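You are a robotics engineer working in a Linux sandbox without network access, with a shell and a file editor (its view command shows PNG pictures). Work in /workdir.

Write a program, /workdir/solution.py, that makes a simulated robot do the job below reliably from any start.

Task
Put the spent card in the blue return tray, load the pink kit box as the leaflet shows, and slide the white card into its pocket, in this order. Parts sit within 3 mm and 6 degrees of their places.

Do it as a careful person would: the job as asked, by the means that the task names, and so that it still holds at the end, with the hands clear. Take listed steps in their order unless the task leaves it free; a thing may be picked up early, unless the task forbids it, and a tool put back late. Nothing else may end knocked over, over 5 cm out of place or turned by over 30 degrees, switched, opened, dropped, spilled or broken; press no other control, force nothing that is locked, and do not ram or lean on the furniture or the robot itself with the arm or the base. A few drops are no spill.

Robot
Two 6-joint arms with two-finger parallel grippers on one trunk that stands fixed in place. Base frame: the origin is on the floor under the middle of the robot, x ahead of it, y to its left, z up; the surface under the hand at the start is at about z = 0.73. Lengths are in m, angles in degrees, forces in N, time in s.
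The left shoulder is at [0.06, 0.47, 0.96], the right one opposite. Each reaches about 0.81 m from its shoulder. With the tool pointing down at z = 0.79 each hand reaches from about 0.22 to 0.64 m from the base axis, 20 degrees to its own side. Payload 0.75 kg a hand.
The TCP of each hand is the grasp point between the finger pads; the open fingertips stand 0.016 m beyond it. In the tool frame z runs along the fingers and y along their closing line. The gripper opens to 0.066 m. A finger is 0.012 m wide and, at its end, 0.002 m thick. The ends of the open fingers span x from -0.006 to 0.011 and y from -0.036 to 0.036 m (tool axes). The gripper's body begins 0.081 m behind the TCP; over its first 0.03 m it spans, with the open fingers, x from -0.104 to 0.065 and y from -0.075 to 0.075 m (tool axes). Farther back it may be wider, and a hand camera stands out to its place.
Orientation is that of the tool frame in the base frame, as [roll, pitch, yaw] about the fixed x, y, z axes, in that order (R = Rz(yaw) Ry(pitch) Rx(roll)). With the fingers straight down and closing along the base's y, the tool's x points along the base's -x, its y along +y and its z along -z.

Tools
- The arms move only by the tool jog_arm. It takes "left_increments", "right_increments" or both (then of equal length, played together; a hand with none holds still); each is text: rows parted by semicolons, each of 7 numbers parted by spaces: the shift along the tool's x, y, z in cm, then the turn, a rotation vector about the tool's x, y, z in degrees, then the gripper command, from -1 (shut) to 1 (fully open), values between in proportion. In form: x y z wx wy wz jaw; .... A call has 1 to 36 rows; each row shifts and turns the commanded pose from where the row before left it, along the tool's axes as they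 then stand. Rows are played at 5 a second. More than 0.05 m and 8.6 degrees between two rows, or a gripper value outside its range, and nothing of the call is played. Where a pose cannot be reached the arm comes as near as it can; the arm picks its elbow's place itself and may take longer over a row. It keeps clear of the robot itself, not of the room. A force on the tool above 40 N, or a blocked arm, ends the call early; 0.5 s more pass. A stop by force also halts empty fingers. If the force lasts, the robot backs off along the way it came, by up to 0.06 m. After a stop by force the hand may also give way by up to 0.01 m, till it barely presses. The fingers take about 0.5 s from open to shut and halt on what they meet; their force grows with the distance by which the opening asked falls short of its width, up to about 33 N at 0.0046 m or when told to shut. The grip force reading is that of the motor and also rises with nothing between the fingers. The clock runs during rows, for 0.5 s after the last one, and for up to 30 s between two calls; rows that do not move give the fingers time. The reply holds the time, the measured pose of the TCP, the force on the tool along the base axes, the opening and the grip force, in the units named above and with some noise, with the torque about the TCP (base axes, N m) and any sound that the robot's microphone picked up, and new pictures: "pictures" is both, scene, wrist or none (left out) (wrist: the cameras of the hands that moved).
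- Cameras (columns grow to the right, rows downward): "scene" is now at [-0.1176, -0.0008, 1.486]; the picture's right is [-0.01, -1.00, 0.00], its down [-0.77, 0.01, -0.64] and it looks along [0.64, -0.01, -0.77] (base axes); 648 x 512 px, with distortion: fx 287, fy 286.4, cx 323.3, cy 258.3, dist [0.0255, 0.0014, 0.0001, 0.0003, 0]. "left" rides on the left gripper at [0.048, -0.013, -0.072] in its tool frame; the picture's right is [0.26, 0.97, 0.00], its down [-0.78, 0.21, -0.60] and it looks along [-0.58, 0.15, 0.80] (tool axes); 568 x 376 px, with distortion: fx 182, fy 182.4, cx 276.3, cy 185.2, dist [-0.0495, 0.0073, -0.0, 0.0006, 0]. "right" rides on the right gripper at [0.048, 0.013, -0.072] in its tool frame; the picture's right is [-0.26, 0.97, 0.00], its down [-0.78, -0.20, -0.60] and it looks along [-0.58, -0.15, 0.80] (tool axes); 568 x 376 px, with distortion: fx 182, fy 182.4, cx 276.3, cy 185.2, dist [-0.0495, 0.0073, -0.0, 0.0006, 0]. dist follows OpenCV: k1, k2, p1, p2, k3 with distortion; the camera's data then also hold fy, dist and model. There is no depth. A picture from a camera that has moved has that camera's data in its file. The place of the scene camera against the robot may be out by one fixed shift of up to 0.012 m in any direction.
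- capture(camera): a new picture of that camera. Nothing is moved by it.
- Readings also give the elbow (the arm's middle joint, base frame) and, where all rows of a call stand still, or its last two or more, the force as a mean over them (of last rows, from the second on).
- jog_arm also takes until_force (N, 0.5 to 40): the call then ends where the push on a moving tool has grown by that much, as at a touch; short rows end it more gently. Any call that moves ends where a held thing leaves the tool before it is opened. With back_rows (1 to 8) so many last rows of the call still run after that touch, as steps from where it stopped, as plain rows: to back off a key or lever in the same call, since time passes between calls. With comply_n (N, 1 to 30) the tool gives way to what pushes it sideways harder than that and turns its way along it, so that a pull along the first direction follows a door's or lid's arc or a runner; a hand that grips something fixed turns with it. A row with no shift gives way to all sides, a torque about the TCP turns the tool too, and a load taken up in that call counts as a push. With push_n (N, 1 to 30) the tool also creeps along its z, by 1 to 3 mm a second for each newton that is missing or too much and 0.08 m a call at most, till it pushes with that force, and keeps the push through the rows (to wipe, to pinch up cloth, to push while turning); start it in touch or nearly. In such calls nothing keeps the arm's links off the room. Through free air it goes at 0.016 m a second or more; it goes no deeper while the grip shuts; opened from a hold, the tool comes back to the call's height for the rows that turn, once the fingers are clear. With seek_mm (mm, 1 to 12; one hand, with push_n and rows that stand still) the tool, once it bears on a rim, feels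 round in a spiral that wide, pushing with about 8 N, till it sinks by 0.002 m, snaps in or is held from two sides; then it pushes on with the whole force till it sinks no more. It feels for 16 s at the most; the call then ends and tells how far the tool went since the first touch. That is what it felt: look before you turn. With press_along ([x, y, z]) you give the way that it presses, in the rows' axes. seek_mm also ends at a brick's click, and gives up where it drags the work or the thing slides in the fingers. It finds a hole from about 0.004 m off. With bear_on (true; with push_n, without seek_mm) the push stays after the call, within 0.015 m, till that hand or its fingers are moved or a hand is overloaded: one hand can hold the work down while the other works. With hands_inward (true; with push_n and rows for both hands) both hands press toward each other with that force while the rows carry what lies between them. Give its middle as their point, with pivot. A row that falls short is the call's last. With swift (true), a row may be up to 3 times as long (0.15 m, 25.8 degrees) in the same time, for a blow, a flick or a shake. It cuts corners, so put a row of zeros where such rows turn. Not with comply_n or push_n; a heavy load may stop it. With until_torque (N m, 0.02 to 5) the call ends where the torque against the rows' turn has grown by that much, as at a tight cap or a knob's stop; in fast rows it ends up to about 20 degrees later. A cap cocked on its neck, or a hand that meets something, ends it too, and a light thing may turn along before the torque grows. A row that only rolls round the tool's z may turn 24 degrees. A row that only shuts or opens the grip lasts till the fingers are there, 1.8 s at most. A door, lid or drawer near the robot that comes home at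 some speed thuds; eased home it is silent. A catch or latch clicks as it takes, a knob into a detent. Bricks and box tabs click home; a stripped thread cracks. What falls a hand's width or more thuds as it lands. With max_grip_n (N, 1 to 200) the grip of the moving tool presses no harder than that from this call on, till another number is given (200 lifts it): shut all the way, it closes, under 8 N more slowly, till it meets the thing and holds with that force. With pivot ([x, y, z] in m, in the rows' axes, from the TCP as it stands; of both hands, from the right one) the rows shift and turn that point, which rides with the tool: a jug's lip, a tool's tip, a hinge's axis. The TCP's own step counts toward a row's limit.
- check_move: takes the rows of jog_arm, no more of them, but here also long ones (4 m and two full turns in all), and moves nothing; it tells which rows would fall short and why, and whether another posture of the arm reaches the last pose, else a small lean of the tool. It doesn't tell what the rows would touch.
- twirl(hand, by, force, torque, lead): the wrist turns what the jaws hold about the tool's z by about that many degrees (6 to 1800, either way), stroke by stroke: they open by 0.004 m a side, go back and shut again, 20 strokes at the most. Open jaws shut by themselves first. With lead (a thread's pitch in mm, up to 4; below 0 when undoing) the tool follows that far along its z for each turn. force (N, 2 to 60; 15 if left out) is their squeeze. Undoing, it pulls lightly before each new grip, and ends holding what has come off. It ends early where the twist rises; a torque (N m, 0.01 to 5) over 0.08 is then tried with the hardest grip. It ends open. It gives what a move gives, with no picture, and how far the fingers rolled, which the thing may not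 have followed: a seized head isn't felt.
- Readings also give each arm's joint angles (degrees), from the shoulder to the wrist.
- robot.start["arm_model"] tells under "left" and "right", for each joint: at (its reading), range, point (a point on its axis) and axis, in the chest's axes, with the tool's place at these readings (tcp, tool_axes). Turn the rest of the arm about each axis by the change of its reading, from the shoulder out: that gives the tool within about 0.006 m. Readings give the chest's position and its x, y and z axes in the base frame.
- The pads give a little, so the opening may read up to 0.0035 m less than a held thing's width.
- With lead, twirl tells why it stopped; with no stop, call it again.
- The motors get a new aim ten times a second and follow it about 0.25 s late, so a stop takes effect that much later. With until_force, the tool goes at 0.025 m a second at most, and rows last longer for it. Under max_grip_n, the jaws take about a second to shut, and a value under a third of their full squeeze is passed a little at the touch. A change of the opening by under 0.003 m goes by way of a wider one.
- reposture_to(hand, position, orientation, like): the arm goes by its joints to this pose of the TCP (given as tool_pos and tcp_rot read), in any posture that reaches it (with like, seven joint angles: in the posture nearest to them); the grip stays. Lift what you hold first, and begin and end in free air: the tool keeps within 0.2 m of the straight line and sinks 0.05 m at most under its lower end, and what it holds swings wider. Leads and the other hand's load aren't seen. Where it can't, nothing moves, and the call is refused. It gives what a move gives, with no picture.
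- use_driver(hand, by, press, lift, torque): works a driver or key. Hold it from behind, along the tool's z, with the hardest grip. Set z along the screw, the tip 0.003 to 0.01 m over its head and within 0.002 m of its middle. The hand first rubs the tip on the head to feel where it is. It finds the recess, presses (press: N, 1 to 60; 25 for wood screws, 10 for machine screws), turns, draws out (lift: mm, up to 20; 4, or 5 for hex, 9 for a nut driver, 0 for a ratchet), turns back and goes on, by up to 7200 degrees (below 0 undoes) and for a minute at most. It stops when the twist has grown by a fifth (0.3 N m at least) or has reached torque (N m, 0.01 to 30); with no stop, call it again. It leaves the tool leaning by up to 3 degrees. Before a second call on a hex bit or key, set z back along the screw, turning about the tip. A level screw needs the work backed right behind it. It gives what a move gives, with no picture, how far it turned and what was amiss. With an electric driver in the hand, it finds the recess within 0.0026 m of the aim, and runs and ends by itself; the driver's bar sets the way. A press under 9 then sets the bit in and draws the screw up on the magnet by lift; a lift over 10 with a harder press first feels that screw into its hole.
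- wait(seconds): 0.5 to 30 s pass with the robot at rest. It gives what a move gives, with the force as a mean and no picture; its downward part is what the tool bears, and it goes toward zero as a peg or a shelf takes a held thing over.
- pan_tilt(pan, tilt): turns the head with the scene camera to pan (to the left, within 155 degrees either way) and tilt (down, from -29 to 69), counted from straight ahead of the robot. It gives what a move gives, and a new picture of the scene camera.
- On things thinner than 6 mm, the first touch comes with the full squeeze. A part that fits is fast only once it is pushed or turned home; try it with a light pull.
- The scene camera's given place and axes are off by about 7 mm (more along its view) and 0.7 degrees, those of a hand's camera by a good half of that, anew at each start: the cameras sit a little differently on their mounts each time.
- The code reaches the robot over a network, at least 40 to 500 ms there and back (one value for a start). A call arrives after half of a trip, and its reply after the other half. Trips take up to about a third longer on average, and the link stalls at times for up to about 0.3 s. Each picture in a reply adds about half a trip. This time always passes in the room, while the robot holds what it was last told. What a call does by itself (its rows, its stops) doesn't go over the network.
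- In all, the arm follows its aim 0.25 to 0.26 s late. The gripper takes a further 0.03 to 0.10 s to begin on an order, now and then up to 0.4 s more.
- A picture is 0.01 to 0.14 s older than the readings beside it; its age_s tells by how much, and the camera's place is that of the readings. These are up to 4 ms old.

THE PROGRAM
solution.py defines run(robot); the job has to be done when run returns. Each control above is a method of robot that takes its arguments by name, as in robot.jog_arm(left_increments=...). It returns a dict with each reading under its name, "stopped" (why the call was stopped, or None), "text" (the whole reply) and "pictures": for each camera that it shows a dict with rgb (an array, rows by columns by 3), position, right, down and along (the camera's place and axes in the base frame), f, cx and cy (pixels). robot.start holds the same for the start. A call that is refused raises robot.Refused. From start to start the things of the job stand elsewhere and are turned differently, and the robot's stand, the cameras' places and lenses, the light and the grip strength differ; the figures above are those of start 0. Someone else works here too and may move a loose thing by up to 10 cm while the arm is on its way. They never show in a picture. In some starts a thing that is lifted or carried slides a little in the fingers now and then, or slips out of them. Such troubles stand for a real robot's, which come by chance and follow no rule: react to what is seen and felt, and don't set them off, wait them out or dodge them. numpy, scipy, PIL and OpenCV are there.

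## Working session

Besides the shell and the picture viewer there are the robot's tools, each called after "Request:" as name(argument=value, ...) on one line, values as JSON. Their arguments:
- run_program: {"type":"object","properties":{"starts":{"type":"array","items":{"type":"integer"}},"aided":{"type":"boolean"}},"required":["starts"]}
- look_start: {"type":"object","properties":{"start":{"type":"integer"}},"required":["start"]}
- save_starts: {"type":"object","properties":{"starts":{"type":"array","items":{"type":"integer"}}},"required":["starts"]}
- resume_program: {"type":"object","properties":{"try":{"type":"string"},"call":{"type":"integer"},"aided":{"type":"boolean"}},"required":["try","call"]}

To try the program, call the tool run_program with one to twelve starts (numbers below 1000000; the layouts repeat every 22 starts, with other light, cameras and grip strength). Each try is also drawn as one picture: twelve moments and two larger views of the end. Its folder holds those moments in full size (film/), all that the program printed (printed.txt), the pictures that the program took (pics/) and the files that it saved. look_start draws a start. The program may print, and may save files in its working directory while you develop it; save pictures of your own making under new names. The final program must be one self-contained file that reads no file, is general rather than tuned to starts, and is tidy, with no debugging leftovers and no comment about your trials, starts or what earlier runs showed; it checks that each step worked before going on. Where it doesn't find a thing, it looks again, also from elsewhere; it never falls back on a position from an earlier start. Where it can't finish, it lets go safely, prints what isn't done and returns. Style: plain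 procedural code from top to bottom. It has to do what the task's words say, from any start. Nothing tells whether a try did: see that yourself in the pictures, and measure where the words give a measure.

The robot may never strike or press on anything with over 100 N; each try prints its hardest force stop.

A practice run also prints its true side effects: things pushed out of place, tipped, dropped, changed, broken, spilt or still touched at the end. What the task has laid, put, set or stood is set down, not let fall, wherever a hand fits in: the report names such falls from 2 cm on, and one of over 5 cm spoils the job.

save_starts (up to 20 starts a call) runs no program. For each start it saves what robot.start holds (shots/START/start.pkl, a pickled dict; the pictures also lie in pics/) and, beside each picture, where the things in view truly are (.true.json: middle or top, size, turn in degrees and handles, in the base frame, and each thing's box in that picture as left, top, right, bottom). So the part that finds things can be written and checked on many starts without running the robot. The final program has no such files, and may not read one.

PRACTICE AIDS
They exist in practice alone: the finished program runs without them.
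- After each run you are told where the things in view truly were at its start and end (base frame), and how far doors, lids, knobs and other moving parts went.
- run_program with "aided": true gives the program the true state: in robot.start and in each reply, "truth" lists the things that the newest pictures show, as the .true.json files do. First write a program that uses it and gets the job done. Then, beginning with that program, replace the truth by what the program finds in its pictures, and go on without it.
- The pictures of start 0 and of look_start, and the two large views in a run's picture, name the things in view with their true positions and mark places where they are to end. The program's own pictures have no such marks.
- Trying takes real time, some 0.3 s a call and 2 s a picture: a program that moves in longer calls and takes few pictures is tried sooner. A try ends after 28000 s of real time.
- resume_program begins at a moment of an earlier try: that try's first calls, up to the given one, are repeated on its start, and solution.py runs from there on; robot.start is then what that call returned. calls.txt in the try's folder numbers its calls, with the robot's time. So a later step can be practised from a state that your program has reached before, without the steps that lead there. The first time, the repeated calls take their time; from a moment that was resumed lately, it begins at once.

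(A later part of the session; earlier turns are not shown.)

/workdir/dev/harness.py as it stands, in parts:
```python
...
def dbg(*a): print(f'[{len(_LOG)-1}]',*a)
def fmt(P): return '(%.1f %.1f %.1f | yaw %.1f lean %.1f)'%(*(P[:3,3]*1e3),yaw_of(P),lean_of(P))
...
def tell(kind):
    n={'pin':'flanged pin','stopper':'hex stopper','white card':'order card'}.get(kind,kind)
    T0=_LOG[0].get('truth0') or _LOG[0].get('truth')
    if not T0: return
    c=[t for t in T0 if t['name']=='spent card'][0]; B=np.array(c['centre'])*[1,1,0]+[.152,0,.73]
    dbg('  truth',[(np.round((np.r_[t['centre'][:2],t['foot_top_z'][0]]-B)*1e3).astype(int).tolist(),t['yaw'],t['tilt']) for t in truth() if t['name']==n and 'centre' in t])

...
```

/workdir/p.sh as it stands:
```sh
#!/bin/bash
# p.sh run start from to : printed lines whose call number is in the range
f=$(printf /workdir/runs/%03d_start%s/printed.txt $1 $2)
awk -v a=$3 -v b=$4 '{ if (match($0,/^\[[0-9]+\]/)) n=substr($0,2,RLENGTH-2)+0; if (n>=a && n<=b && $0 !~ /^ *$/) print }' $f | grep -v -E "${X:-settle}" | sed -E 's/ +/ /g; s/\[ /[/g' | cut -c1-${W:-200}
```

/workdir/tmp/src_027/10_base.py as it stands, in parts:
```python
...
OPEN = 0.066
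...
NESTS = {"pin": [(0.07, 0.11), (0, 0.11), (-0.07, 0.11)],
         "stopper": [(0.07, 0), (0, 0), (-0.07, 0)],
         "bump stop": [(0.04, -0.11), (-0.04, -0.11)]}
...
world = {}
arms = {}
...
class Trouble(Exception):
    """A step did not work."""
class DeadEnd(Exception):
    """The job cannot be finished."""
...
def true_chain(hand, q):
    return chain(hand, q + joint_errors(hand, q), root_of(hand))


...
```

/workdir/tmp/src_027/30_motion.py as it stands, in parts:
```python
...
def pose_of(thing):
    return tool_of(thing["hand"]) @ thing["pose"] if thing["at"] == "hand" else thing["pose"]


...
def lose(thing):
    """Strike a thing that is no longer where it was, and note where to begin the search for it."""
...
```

```bash
cd /workdir; cat sb.sh; ./sb.sh 28 | cut -c1-200; grep -c SNAG runs/028_*/printed.txt | tr '\n' ' '; grep -h -E "^cpu" runs/028_*/printed.txt | tr '\n' ';'
```

```text
#!/bin/bash
# sb.sh run [start] : setbacks of each start of a run
for d in $(printf /workdir/runs/%03d_start$2* $1); do for f in $d/printed.txt; do echo "== $(basename $(dirname $f))"
awk '{ if (match($0,/^\[[0-9]+\]/)) n=substr($0,2,RLENGTH-2)+0; if ($0 ~ /SNAG/) s++; if ($0 ~ /^Setback|^Giving|^Not in|^The job|Error|^cpu/) { m=$0; sub(/^Setback: /,"",m); sub(/; the commanded.*/,"",m); sub(/\(the readings.*/,"",m); printf "%s%s %s | ", n, (s?" (" s " snags)":""), substr(m,1,110); s=0 } } END {print ""}' $f; done; done
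== 028_start135
238 (2 snags) the stopper is not where it was. | 589 (6 snags) The job is done. | 589 cpu 149.09208020000003 wall 2023.5513608455658 calls 592 pics 266 | 
== 028_start136
554 (7 snags) The job is done. | 554 cpu 118.369490458 wall 1654.4685370922089 calls 557 pics 254 | 
== 028_start137
363 (8 snags) the bump stop does not show in the right hand. | 363 the right arm stopped in row 1 (right hand): the held thing left the tool | 616 (5 snags) The job is done. | 616 cpu 153.566090779 wa
== 028_start138
249 (8 snags) the stopper does not go in. | 562 (3 snags) The job is done. | 562 cpu 111.68299820499999 wall 1626.5527381896973 calls 565 pics 262 | 
== 028_start139
239 (2 snags) the left arm stopped in row 4 (left hand): the held thing left the tool | 529 (2 snags) The job is done. | 529 cpu 140.317325227 wall 1717.7155585289001 calls 532 pics 235 | 
== 028_start140
597 (15 snags) The job is done. | 597 cpu 114.250702245 wall 1724.8987276554108 calls 600 pics 279 | 
== 028_start141
361 (8 snags) the bump stop is not where it was. | 458 (6 snags) the bump stop does not go in. | 646 (2 snags) The job is done. | 646 cpu 153.33933086000002 wall 1909.2951850891113 calls 649 pics 298 
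== 028_start142
314 (3 snags) the right arm stopped in row 8 (right hand): the held thing left the tool | 389 (1 snags) the right arm stopped in row 8 (right hand): the held thing left the tool | 612 (1 snags) The jo
== 028_start143
529 (5 snags) The job is done. | 529 cpu 111.86536373700001 wall 1752.6374206542969 calls 532 pics 235 | 
== 028_start144
251 (2 snags) the stopper is not where it was. | 612 (7 snags) The job is done. | 612 cpu 152.82270034 wall 1994.8698728084564 calls 615 pics 287 | 
== 028_start145
209 the stopper is not where it was. | 536 (4 snags) The job is done. | 536 cpu 141.64342820399997 wall 1620.0214223861694 calls 539 pics 247 | 
== 028_start146
321 (6 snags) the right arm stopped in row 30 (right hand): the held thing left the tool | 573 (3 snags) The job is done. | 573 cpu 138.999674079 wall 1829.0706901550293 calls 576 pics 269 | 
runs/028_start135/printed.txt:8 runs/028_start136/printed.txt:7 runs/028_start137/printed.txt:13 runs/028_start138/printed.txt:11 runs/028_start139/printed.txt:4 runs/028_start140/printed.txt:15 runs/028_start141/printed.txt:16 runs/028_start142/printed.txt:5 runs/028_start143/printed.txt:5 runs/028_start144/printed.txt:9 runs/028_start145/printed.txt:4 runs/028_start146/printed.txt:9 cpu 149.09208020000003 wall 2023.5513608455658 calls 592 pics 266;cpu 118.369490458 wall 1654.4685370922089 calls 557 pics 254;cpu 153.566090779 wall 1879.3102443218231 calls 619 pics 273;cpu 111.68299820499999 wall 1626.5527381896973 calls 565 pics 262;cpu 140.317325227 wall 1717.7155585289001 calls 532 pics 235;cpu 114.250702245 wall 1724.8987276554108 calls 600 pics 279;cpu 153.33933086000002 wall 1909.2951850891113 calls 649 pics 298;cpu 210.28979992 wall 2015.962699174881 calls 615 pics 278;cpu 111.86536373700001 wall 1752.6374206542969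 calls 532 pics 235;cpu 152.82270034 wall 1994.8698728084564 calls 615 pics 287;cpu 141.64342820399997 wall 1620.0214223861694 calls 539 pics 247;cpu 138.999674079 wall 1829.0706901550293 calls 576 pics 269;
```

```bash
cd /workdir; for s in $(seq 135 146); do awk -v s=$s '/PLAN/ {k=$3} /SNAG/ {c[k]++} END {printf "%s:",s; for (x in c) printf " %s %d",x,c[x]; print ""}' runs/028_start$s/printed.txt; done | tr '\n' ';'; echo; X="settle|steer|part\?|fallen\?|reset|SETBACK" W=190 ./p.sh 28 138 195 290 | grep -v "^\[[0-9]*\] stage 0" | head -70
```

```text
135: white 3 bump 3 pin 2;136: stopper 2 bump 5;137: stopper 4 bump 5 pin 4;138: stopper 7 bump 2 pin 2;139: stopper 2 pin 2;140: divider 1 stopper 3 bump 9 pin 2;141: divider 2 stopper 7 bump 6 pin 1;142: white 1 stopper 2 bump 1 pin 1;143: divider 5;144: divider 4 stopper 4 bump 1;145: divider 1 stopper 3;146: divider 1 white 2 stopper 6;
[197] locate stopper (71.7 -2.6 129.5 | yaw 0.0 lean 2.4) moved [-0.21 -0.24 -0.15 -1.35 0.26 0.08] 78 0.80 0.83 (94, 0.85) w 22.6
[199] locate stopper (68.8 0.9 110.6 | yaw 0.4 lean 4.6) moved [-0.09 -0.05 -0.09 -0.27 1.85 0.19] 81 0.84 0.72 (86, 0.84) w 22.6
[202] stage 1 [1.95 0.95 8.45] [-16.6, -13.2, 8.3] el 47 lag [0.47 0.37 -0.27 -0.55]
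[203] locate stopper (72.0 0.6 104.3 | yaw 0.5 lean 5.1) moved [0.08 0.14 -0.29 -0.23 0.82 0.17] 81 0.84 0.70 (75, 0.87) w 22.6
[203] SNAG [1.96 0.63 8.29]
[208] locate stopper (70.9 1.6 126.8 | yaw -0.1 lean 4.3) moved [-0.48 -0.48 0.6 0.57 -0.61 -0.56] 137 0.85 0.74 (294, 0.93) w 22.2
[212] locate stopper (68.6 -0.3 111.6 | yaw 0.6 lean 5.4) moved [-0.27 -0.17 0.28 0.43 -0.12 0.19] 134 0.81 0.69 (262, 0.92) w 22.2
[215] stage 1 [3.27 3.22 10.7 ] [-4.5, -3.6, 9.1] el 44 lag [0.48 0.69 -0.28 -0.57]
[217] locate stopper (73.0 2.2 106.8 | yaw 0.9 lean 4.9) moved [-0.21 -0.04 -0.03 -0.18 0.45 0.64] 132 0.78 0.67 (255, 0.92) w 22.2
[217] SNAG [3.04 2.23 10.84]
[220] locate stopper (69.3 1.3 108.3 | yaw 0.8 lean 6.3) moved [0.6 0.36 -0.54 -0.26 0.23 0.33] 132 0.77 0.68 (257, 0.91) w 22.2
[224] stage 1 [0.64 0.99 8.36] [-12.5, -10.7, 9.1] el 52 lag [0.47 0.73 -0.35 -0.61]
[226] locate stopper (69.8 1.3 105.3 | yaw -0.3 lean 2.5) moved [-0.68 -0.47 0.42 0.13 0.05 -0.46] 137 0.77 0.66 (251, 0.91) w 22.2
[226] SNAG [-0.18 -0.02 9.27]
[229] locate stopper (69.5 -0.2 112.1 | yaw -0.8 lean 2.6) moved [0.2 0.13 -0.05 -0.44 -0.26 -0.46] 135 0.85 0.63 (262, 0.91) w 22.2
[232] stage 1 [1.24 1.76 8.67] [-5.7, -5.1, 8.7] el 52 lag [0.47 0.72 -0.35 -0.61]
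[234] locate stopper (71.1 -0.2 105.0 | yaw -0.1 lean 2.3) moved [-0.18 -0.13 0.11 0.14 0.12 0.32] 136 0.81 0.67 (253, 0.91) w 22.2
[234] SNAG [1.09 1.12 8.98]
[237] locate stopper (70.9 0.0 113.2 | yaw -0.5 lean 2.2) moved [0.1 0.05 -0.07 -0.3 -0.12 -0.12] 135 0.84 0.65 (266, 0.91) w 22.2
[239] stage 1 [0.89 1.61 8.3 ] [-10.4, -7.7, 10.4] el 52 lag [0.45 0.6 -0.35 -0.61]
[241] locate stopper (70.9 -0.3 104.6 | yaw -0.9 lean 2.1) moved [-0.19 -0.11 0.06 0.04 0.17 -0.18] 136 0.77 0.67 (249, 0.91) w 22.2
[241] SNAG [-0.36 -0.3 8.69]
[244] locate stopper (67.7 0.5 109.6 | yaw 0.0 lean 2.7) moved [-0.03 0.21 -0.07 -0.01 0.16 0.18] 136 0.78 0.65 (252, 0.91) w 22.2
[247] stage 1 [1.99 1.05 7.52] [-2.4, -3.4, 14.3] el 52 lag [0.46 0.7 -0.35 -0.61]
[249] locate stopper (70.0 -0.1 104.1 | yaw -0.8 lean 2.3) moved [-0.08 -0.46 0.15 -0.12 -0.03 -0.4 ] 135 0.83 0.63 (251, 0.91) w 22.2
[249] SNAG [1.33 -0.11 8.07]
Setback: the stopper does not go in.
[250] truth [([-238, -251, 0], 166.0, 0), ([72, 4, 123], 91.0, 1), ([-233, -27, 0], 70.0, 0)]
[252] locate stopper (69.5 0.7 125.4 | yaw 0.5 lean 3.1) moved [0.47 0.27 -0.34 -0.77 0.11 1.16] 81 0.80 0.77 (91, 0.81) w 22.2
[252] PLAN stopper (69.5 0.7 125.4 | yaw 0.5 lean 3.1) -0.3 right carry [-0.26 0.22 23.26] (68.1 -1.4 128.5 | yaw -131.2 lean 144.1) -> goal (70.0 0.0 97.0 | yaw 0.0 lean 0.0)
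[254] locate stopper (72.1 -0.5 130.9 | yaw -0.2 lean 0.5) moved [0.17 0.17 -0.12 -0.21 -0.2 0.17] 81 0.86 0.79 (96, 0.86) w 22.2
[256] locate stopper (70.9 -1.6 113.3 | yaw 0.5 lean 1.3) moved [-0.11 -0.09 -0. -0.3 0.21 0.45] 81 0.79 0.75 (82, 0.84) w 22.2
[261] stage 1 [1.84 1.12 8.28] [-16.4, -13.2, 9.9] el 56 lag [0.38 0.82 -0.46 -0.46]
[262] locate stopper (70.9 0.7 104.6 | yaw -0.5 lean 1.5) moved [-0.42 -0.29 0.18 0.07 0.41 -1.47] 81 0.77 0.72 (73, 0.82) w 22.2
[262] SNAG [0.87 0.69 8.63]
[267] locate stopper (70.8 1.5 128.3 | yaw -0.3 lean 1.4) moved [-0.37 -0.48 0.21 -0.25 -0.01 0.44] 140 0.79 0.72 (291, 0.91) w 22.2
[270] locate stopper (72.1 0.9 114.1 | yaw 1.3 lean 2.2) moved [0.27 0.27 -0.19 -0.65 0.04 0.77] 135 0.80 0.66 (271, 0.92) w 22.2
[272] stage 1 [0.45 -0.14 1.03] [-12.7, -9.8, 2.2] el 54 lag [0.3 0.74 -0.4 -0.32]
[274] locate stopper (69.5 -0.3 96.7 | yaw 0.6 lean 1.5) moved [0.43 0.25 -0.62 0.96 -1.7 -0.17] 80 0.65 0.64 (258, 0.91) w 22.2
[278] seat stopper 2 [('(-0.3 -0.2 0.5 | yaw -0.8 lean 1.1)', '0.57'), ('(0.2 0.1 0.6 | yaw -0.3 lean 1.9)', '0.58'), ('(1.2 1.6 0.0 | yaw 1.0 lean 3.4)', '0.57')]
[278] truth [([-238, -251, 0], 166.0, 0), ([73, 3, 97], 91.0, 0), ([-233, -27, 0], 70.0, 0)]
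[278] PLAN stopper (-241.0 -251.5 3.4 | yaw 12.9 lean 0.0) -2.0 right take [0. 0. 24.5] (-241.4 -251.0 36.5 | yaw -57.1 lean 164.0) -> goal (0.0 0.0 97.0 | yaw 0.0 lean 0.0)
[282] locate stopper (-247.0 -254.9 4.5 | yaw 16.4 lean 0.0) moved [-6.56 -1.97 1.09 -0. 0. 3.4 ] 98 0.88 0.78 ('nobox', 0) 
[284] locate stopper (-247.4 -254.8 3.9 | yaw 16.8 lean 0.0) moved [-0.36 0.23 -0.6 -0.01 0.02 0.43] 197 0.90 0.77 ('nobox', 0) 
[288] locate stopper (-248.0 -252.8 24.2 | yaw 17.0 lean 0.6) moved [-0.32 1.3 -1.93 -0.32 0.07 0.11] 71 0.82 0.86 ('nobox', 0) w 22.2
[288] PLAN stopper (-248.0 -252.8 24.2 | yaw 17.0 lean 0.6) -0.0 right carry [0.47 -1.97 26.34] (-1.1 -0.9 131.9 | yaw -130.0 lean 163.5) -> goal (0.0 0.0 97.0 | yaw 0.0 lean 0.0)
```

```bash
cd /workdir; export OPENBLAS_NUM_THREADS=1; grep -n "attitudes_of\|LYING\|lying(" src/*.py | cut -c1-140; cat dev/lint.py | head -20; cp -r src tmp/src_028
cat > dev/e15.py <<'E'

# experiment: let parts fall over the box, to practise the recovery
_follow,_hover,_achieve,_advance=follow,hover,achieve,advance
_X=dict(arm=False,left=0,R=None)
class _Enough(Exception): pass
def follow(hand,path,rest=0):
    if not _X['arm']: return _follow(hand,path,rest)
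    _X['arm']=False; th=arms[hand]['held']
    over=[k+1 for k,q in enumerate(path) if (np.abs(true_chain(hand,q)[0][:2,3])<(.15,.2)).all()] or [len(path)]
    n=int(_X['R'].choice(over))
    _follow(hand,path[:n]); arms[hand]['jaw']=min(1,2*(arms[hand]['width']+.012)/OPEN-1); dbg('DROP',th['kind'],fmt(pose_of(th)))
    lose(th); _follow(hand,path[n:n+3] or path[-1:],rest=5)
    world['robot'].capture(camera='scene'); tell(th['kind'])
    raise Trouble('dropped on purpose')
def hover(hand,place,tool):
    if _X['left'] and arms[hand]['held']['kind'] in NESTS and place['pose'][2,3]>.08: _X['arm']=True; _X['left']=0
    _hover(hand,place,tool)
def advance(goal):
    if len(_LOG)>760: raise _Enough
    _advance(goal)
def achieve(goal):
    k=goal['kind']
    if _X['R'] is None: _X['R']=np.random.default_rng(int(abs(world['base'][0,3])*1e7))
    if k not in NESTS: return
    _X['left']=_X['R'].random()<{'pin':.6,'stopper':.5,'bump stop':.6}.get(k,0)
    try: _achieve(goal)
    except _Enough: dbg('ENOUGH'); raise DeadEnd('enough')
    except DeadEnd as e:
        dbg('DEADEND',e); world['robot'].capture(camera='scene'); tell(k); raise
E
```

```text
src/50_grasps.py:14:LYING = {"pin": 96.6, "stopper": 94, "bump stop": 90}
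src/50_grasps.py:94:def lying(kind, heading):
src/50_grasps.py:95:    return turn("z", heading) @ turn("y", LYING[kind]) @ turn("z", 30)
src/50_grasps.py:98:def attitudes_of(kind):
src/50_grasps.py:101:    return [SAME] + [lying(kind, heading) for heading in range(0, 360, 15)] + headlong
src/50_grasps.py:130:        poses += [resting(kind, lying(kind, heading), p) for p in points[:1] + [p for p in points if abs(p[1]) < 0.07][
import ast,sys,builtins,symtable
src=open('/workdir/solution.py').read(); top=symtable.symtable(src,'s','exec'); names={s.get_name() for s in top.get_symbols() if s.is_assigned() or s.is_imported() or s.is_namespace()}|set(dir(builtins)); used=set()
def walk(t):
    for s in t.get_symbols():
        if s.is_referenced() and (s.is_global() or t is top):
            used.add(s.get_name())
            if s.get_name() not in names: print('undefined',s.get_name(),'in',t.get_name())
    for c in t.get_children(): walk(c)
walk(top); print('unused',sorted(n for n in names-used-set(dir(builtins))))
tree=ast.parse(src); F={}
for n in tree.body:
    if isinstance(n,ast.FunctionDef): F.setdefault(n.name,n.args)
for n in ast.walk(tree):
    if isinstance(n,ast.Call) and isinstance(n.func,ast.Name):
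        name,args=n.func.id,n.args
        if name=='attempt' and args and isinstance(args[0],ast.Name): name,args=args[0].id,args[1:]
        if name in F and not any(isinstance(a,ast.Starred) for a in args):
            a=F[name]; k=len(args)+len(n.keywords)
            if not a.vararg and not len(a.args)-len(a.defaults)<=k<=len(a.args): print('args',name,n.lineno)
```

```bash
cd /workdir; ls; ls dev src; cat build.sh; wc -l src/*; grep -n "attitudes_of" src/*
```

```text
__pycache__
build.sh
dev
montage.py
p.sh
pics
pr.sh
runs
sb.sh
shots
solution.py
src
start0
tmp
dev:
ba.py
card.py
card2.py
cmds.py
cmds2.py
desc.py
div.py
drops.py
ds1.py
e1.py
e10.py
e11.py
e12.py
e13.py
e14.py
e15.py
e2.py
e3.py
e4.py
e5.py
e6.py
e7.py
e8.py
edge.py
ev.py
ev1.py
ev2.py
ev3.py
ev4.py
ev5.py
f19.py
f19b.py
feas.py
final.py
fing.py
grip.py
harness.py
held.py
hold.py
hold2.py
hold3.py
ikfit.py
inhand.py
ins.py
jumps.py
kfit.py
kfit2.py
kin.py
layouts.py
lint.py
mc.py
mc2.py
mkset.py
off.py
ov.py
plot.py
pm.py
pocket.py
pocket2.py
push2.py
raw.py
s1.py
s2.py
s3.py
s4.py
s5.py
s6.py
show.py
slides.py
slides2.py
sset.py
stops.py
t1.py
t10.py
t2.py
t3.py
t4.py
t5.py
t6.py
t7.py
t8.py
t9.py
tr2.py
tr3.py
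tr4.py
tr5.py
tr6.py
tr7.py
tr8.py
track.py
v1.py
vis.py
way.py

src:
10_base.py
20_edges.py
30_motion.py
40_find.py
50_grasps.py
55_survey.py
60_steps.py
70_run.py
#!/bin/bash
# build.sh            -> final program;  build.sh dev [experiment] -> with logging harness
cd /workdir
if [ "$1" = dev ]; then cat src/*.py $2 dev/harness.py | sed 's/#DBG //' > solution.py; else cat src/*.py | grep -v '#DBG ' > solution.py; fi
python3 -m py_compile solution.py && wc -l solution.py; date
   256 src/10_base.py
   383 src/20_edges.py
   459 src/30_motion.py
   153 src/40_find.py
   203 src/50_grasps.py
   363 src/55_survey.py
   339 src/60_steps.py
   126 src/70_run.py
  2282 total
src/50_grasps.py:98:def attitudes_of(kind):
```

```bash
cd /workdir; cat dev/e15.py; cat dev/lint.py; ls runs 2>/dev/null | tail -5
```

```text
# experiment: let parts fall over the box, to practise the recovery
_follow,_hover,_achieve,_advance=follow,hover,achieve,advance
_X=dict(arm=False,left=0,R=None)
class _Enough(Exception): pass
def follow(hand,path,rest=0):
    if not _X['arm']: return _follow(hand,path,rest)
    _X['arm']=False; th=arms[hand]['held']
    over=[k+1 for k,q in enumerate(path) if (np.abs(true_chain(hand,q)[0][:2,3])<(.15,.2)).all()] or [len(path)]
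    n=int(_X['R'].choice(over))
    _follow(hand,path[:n]); arms[hand]['jaw']=min(1,2*(arms[hand]['width']+.012)/OPEN-1); dbg('DROP',th['kind'],fmt(pose_of(th)))
    lose(th); _follow(hand,path[n:n+3] or path[-1:],rest=5)
    world['robot'].capture(camera='scene'); tell(th['kind'])
    raise Trouble('dropped on purpose')
def hover(hand,place,tool):
    if _X['left'] and arms[hand]['held']['kind'] in NESTS and place['pose'][2,3]>.08: _X['arm']=True; _X['left']=0
    _hover(hand,place,tool)
def advance(goal):
    if len(_LOG)>760: raise _Enough
    _advance(goal)
def achieve(goal):
    k=goal['kind']
    if _X['R'] is None: _X['R']=np.random.default_rng(int(abs(world['base'][0,3])*1e7))
    if k not in NESTS: return
    _X['left']=_X['R'].random()<{'pin':.6,'stopper':.5,'bump stop':.6}.get(k,0)
    try: _achieve(goal)
    except _Enough: dbg('ENOUGH'); raise DeadEnd('enough')
    except DeadEnd as e:
        dbg('DEADEND',e); world['robot'].capture(camera='scene'); tell(k); raise
import ast,sys,builtins,symtable
src=open('/workdir/solution.py').read(); top=symtable.symtable(src,'s','exec'); names={s.get_name() for s in top.get_symbols() if s.is_assigned() or s.is_imported() or s.is_namespace()}|set(dir(builtins)); used=set()
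def walk(t):
    for s in t.get_symbols():
        if s.is_referenced() and (s.is_global() or t is top):
            used.add(s.get_name())
            if s.get_name() not in names: print('undefined',s.get_name(),'in',t.get_name())
    for c in t.get_children(): walk(c)
walk(top); print('unused',sorted(n for n in names-used-set(dir(builtins))))
tree=ast.parse(src); F={}
for n in tree.body:
    if isinstance(n,ast.FunctionDef): F.setdefault(n.name,n.args)
for n in ast.walk(tree):
    if isinstance(n,ast.Call) and isinstance(n.func,ast.Name):
        name,args=n.func.id,n.args
        if name=='attempt' and args and isinstance(args[0],ast.Name): name,args=args[0].id,args[1:]
        if name in F and not any(isinstance(a,ast.Starred) for a in args):
            a=F[name]; k=len(args)+len(n.keywords)
            if not a.vararg and not len(a.args)-len(a.defaults)<=k<=len(a.args): print('args',name,n.lineno)
028_start142
028_start143
028_start144
028_start145
028_start146
```

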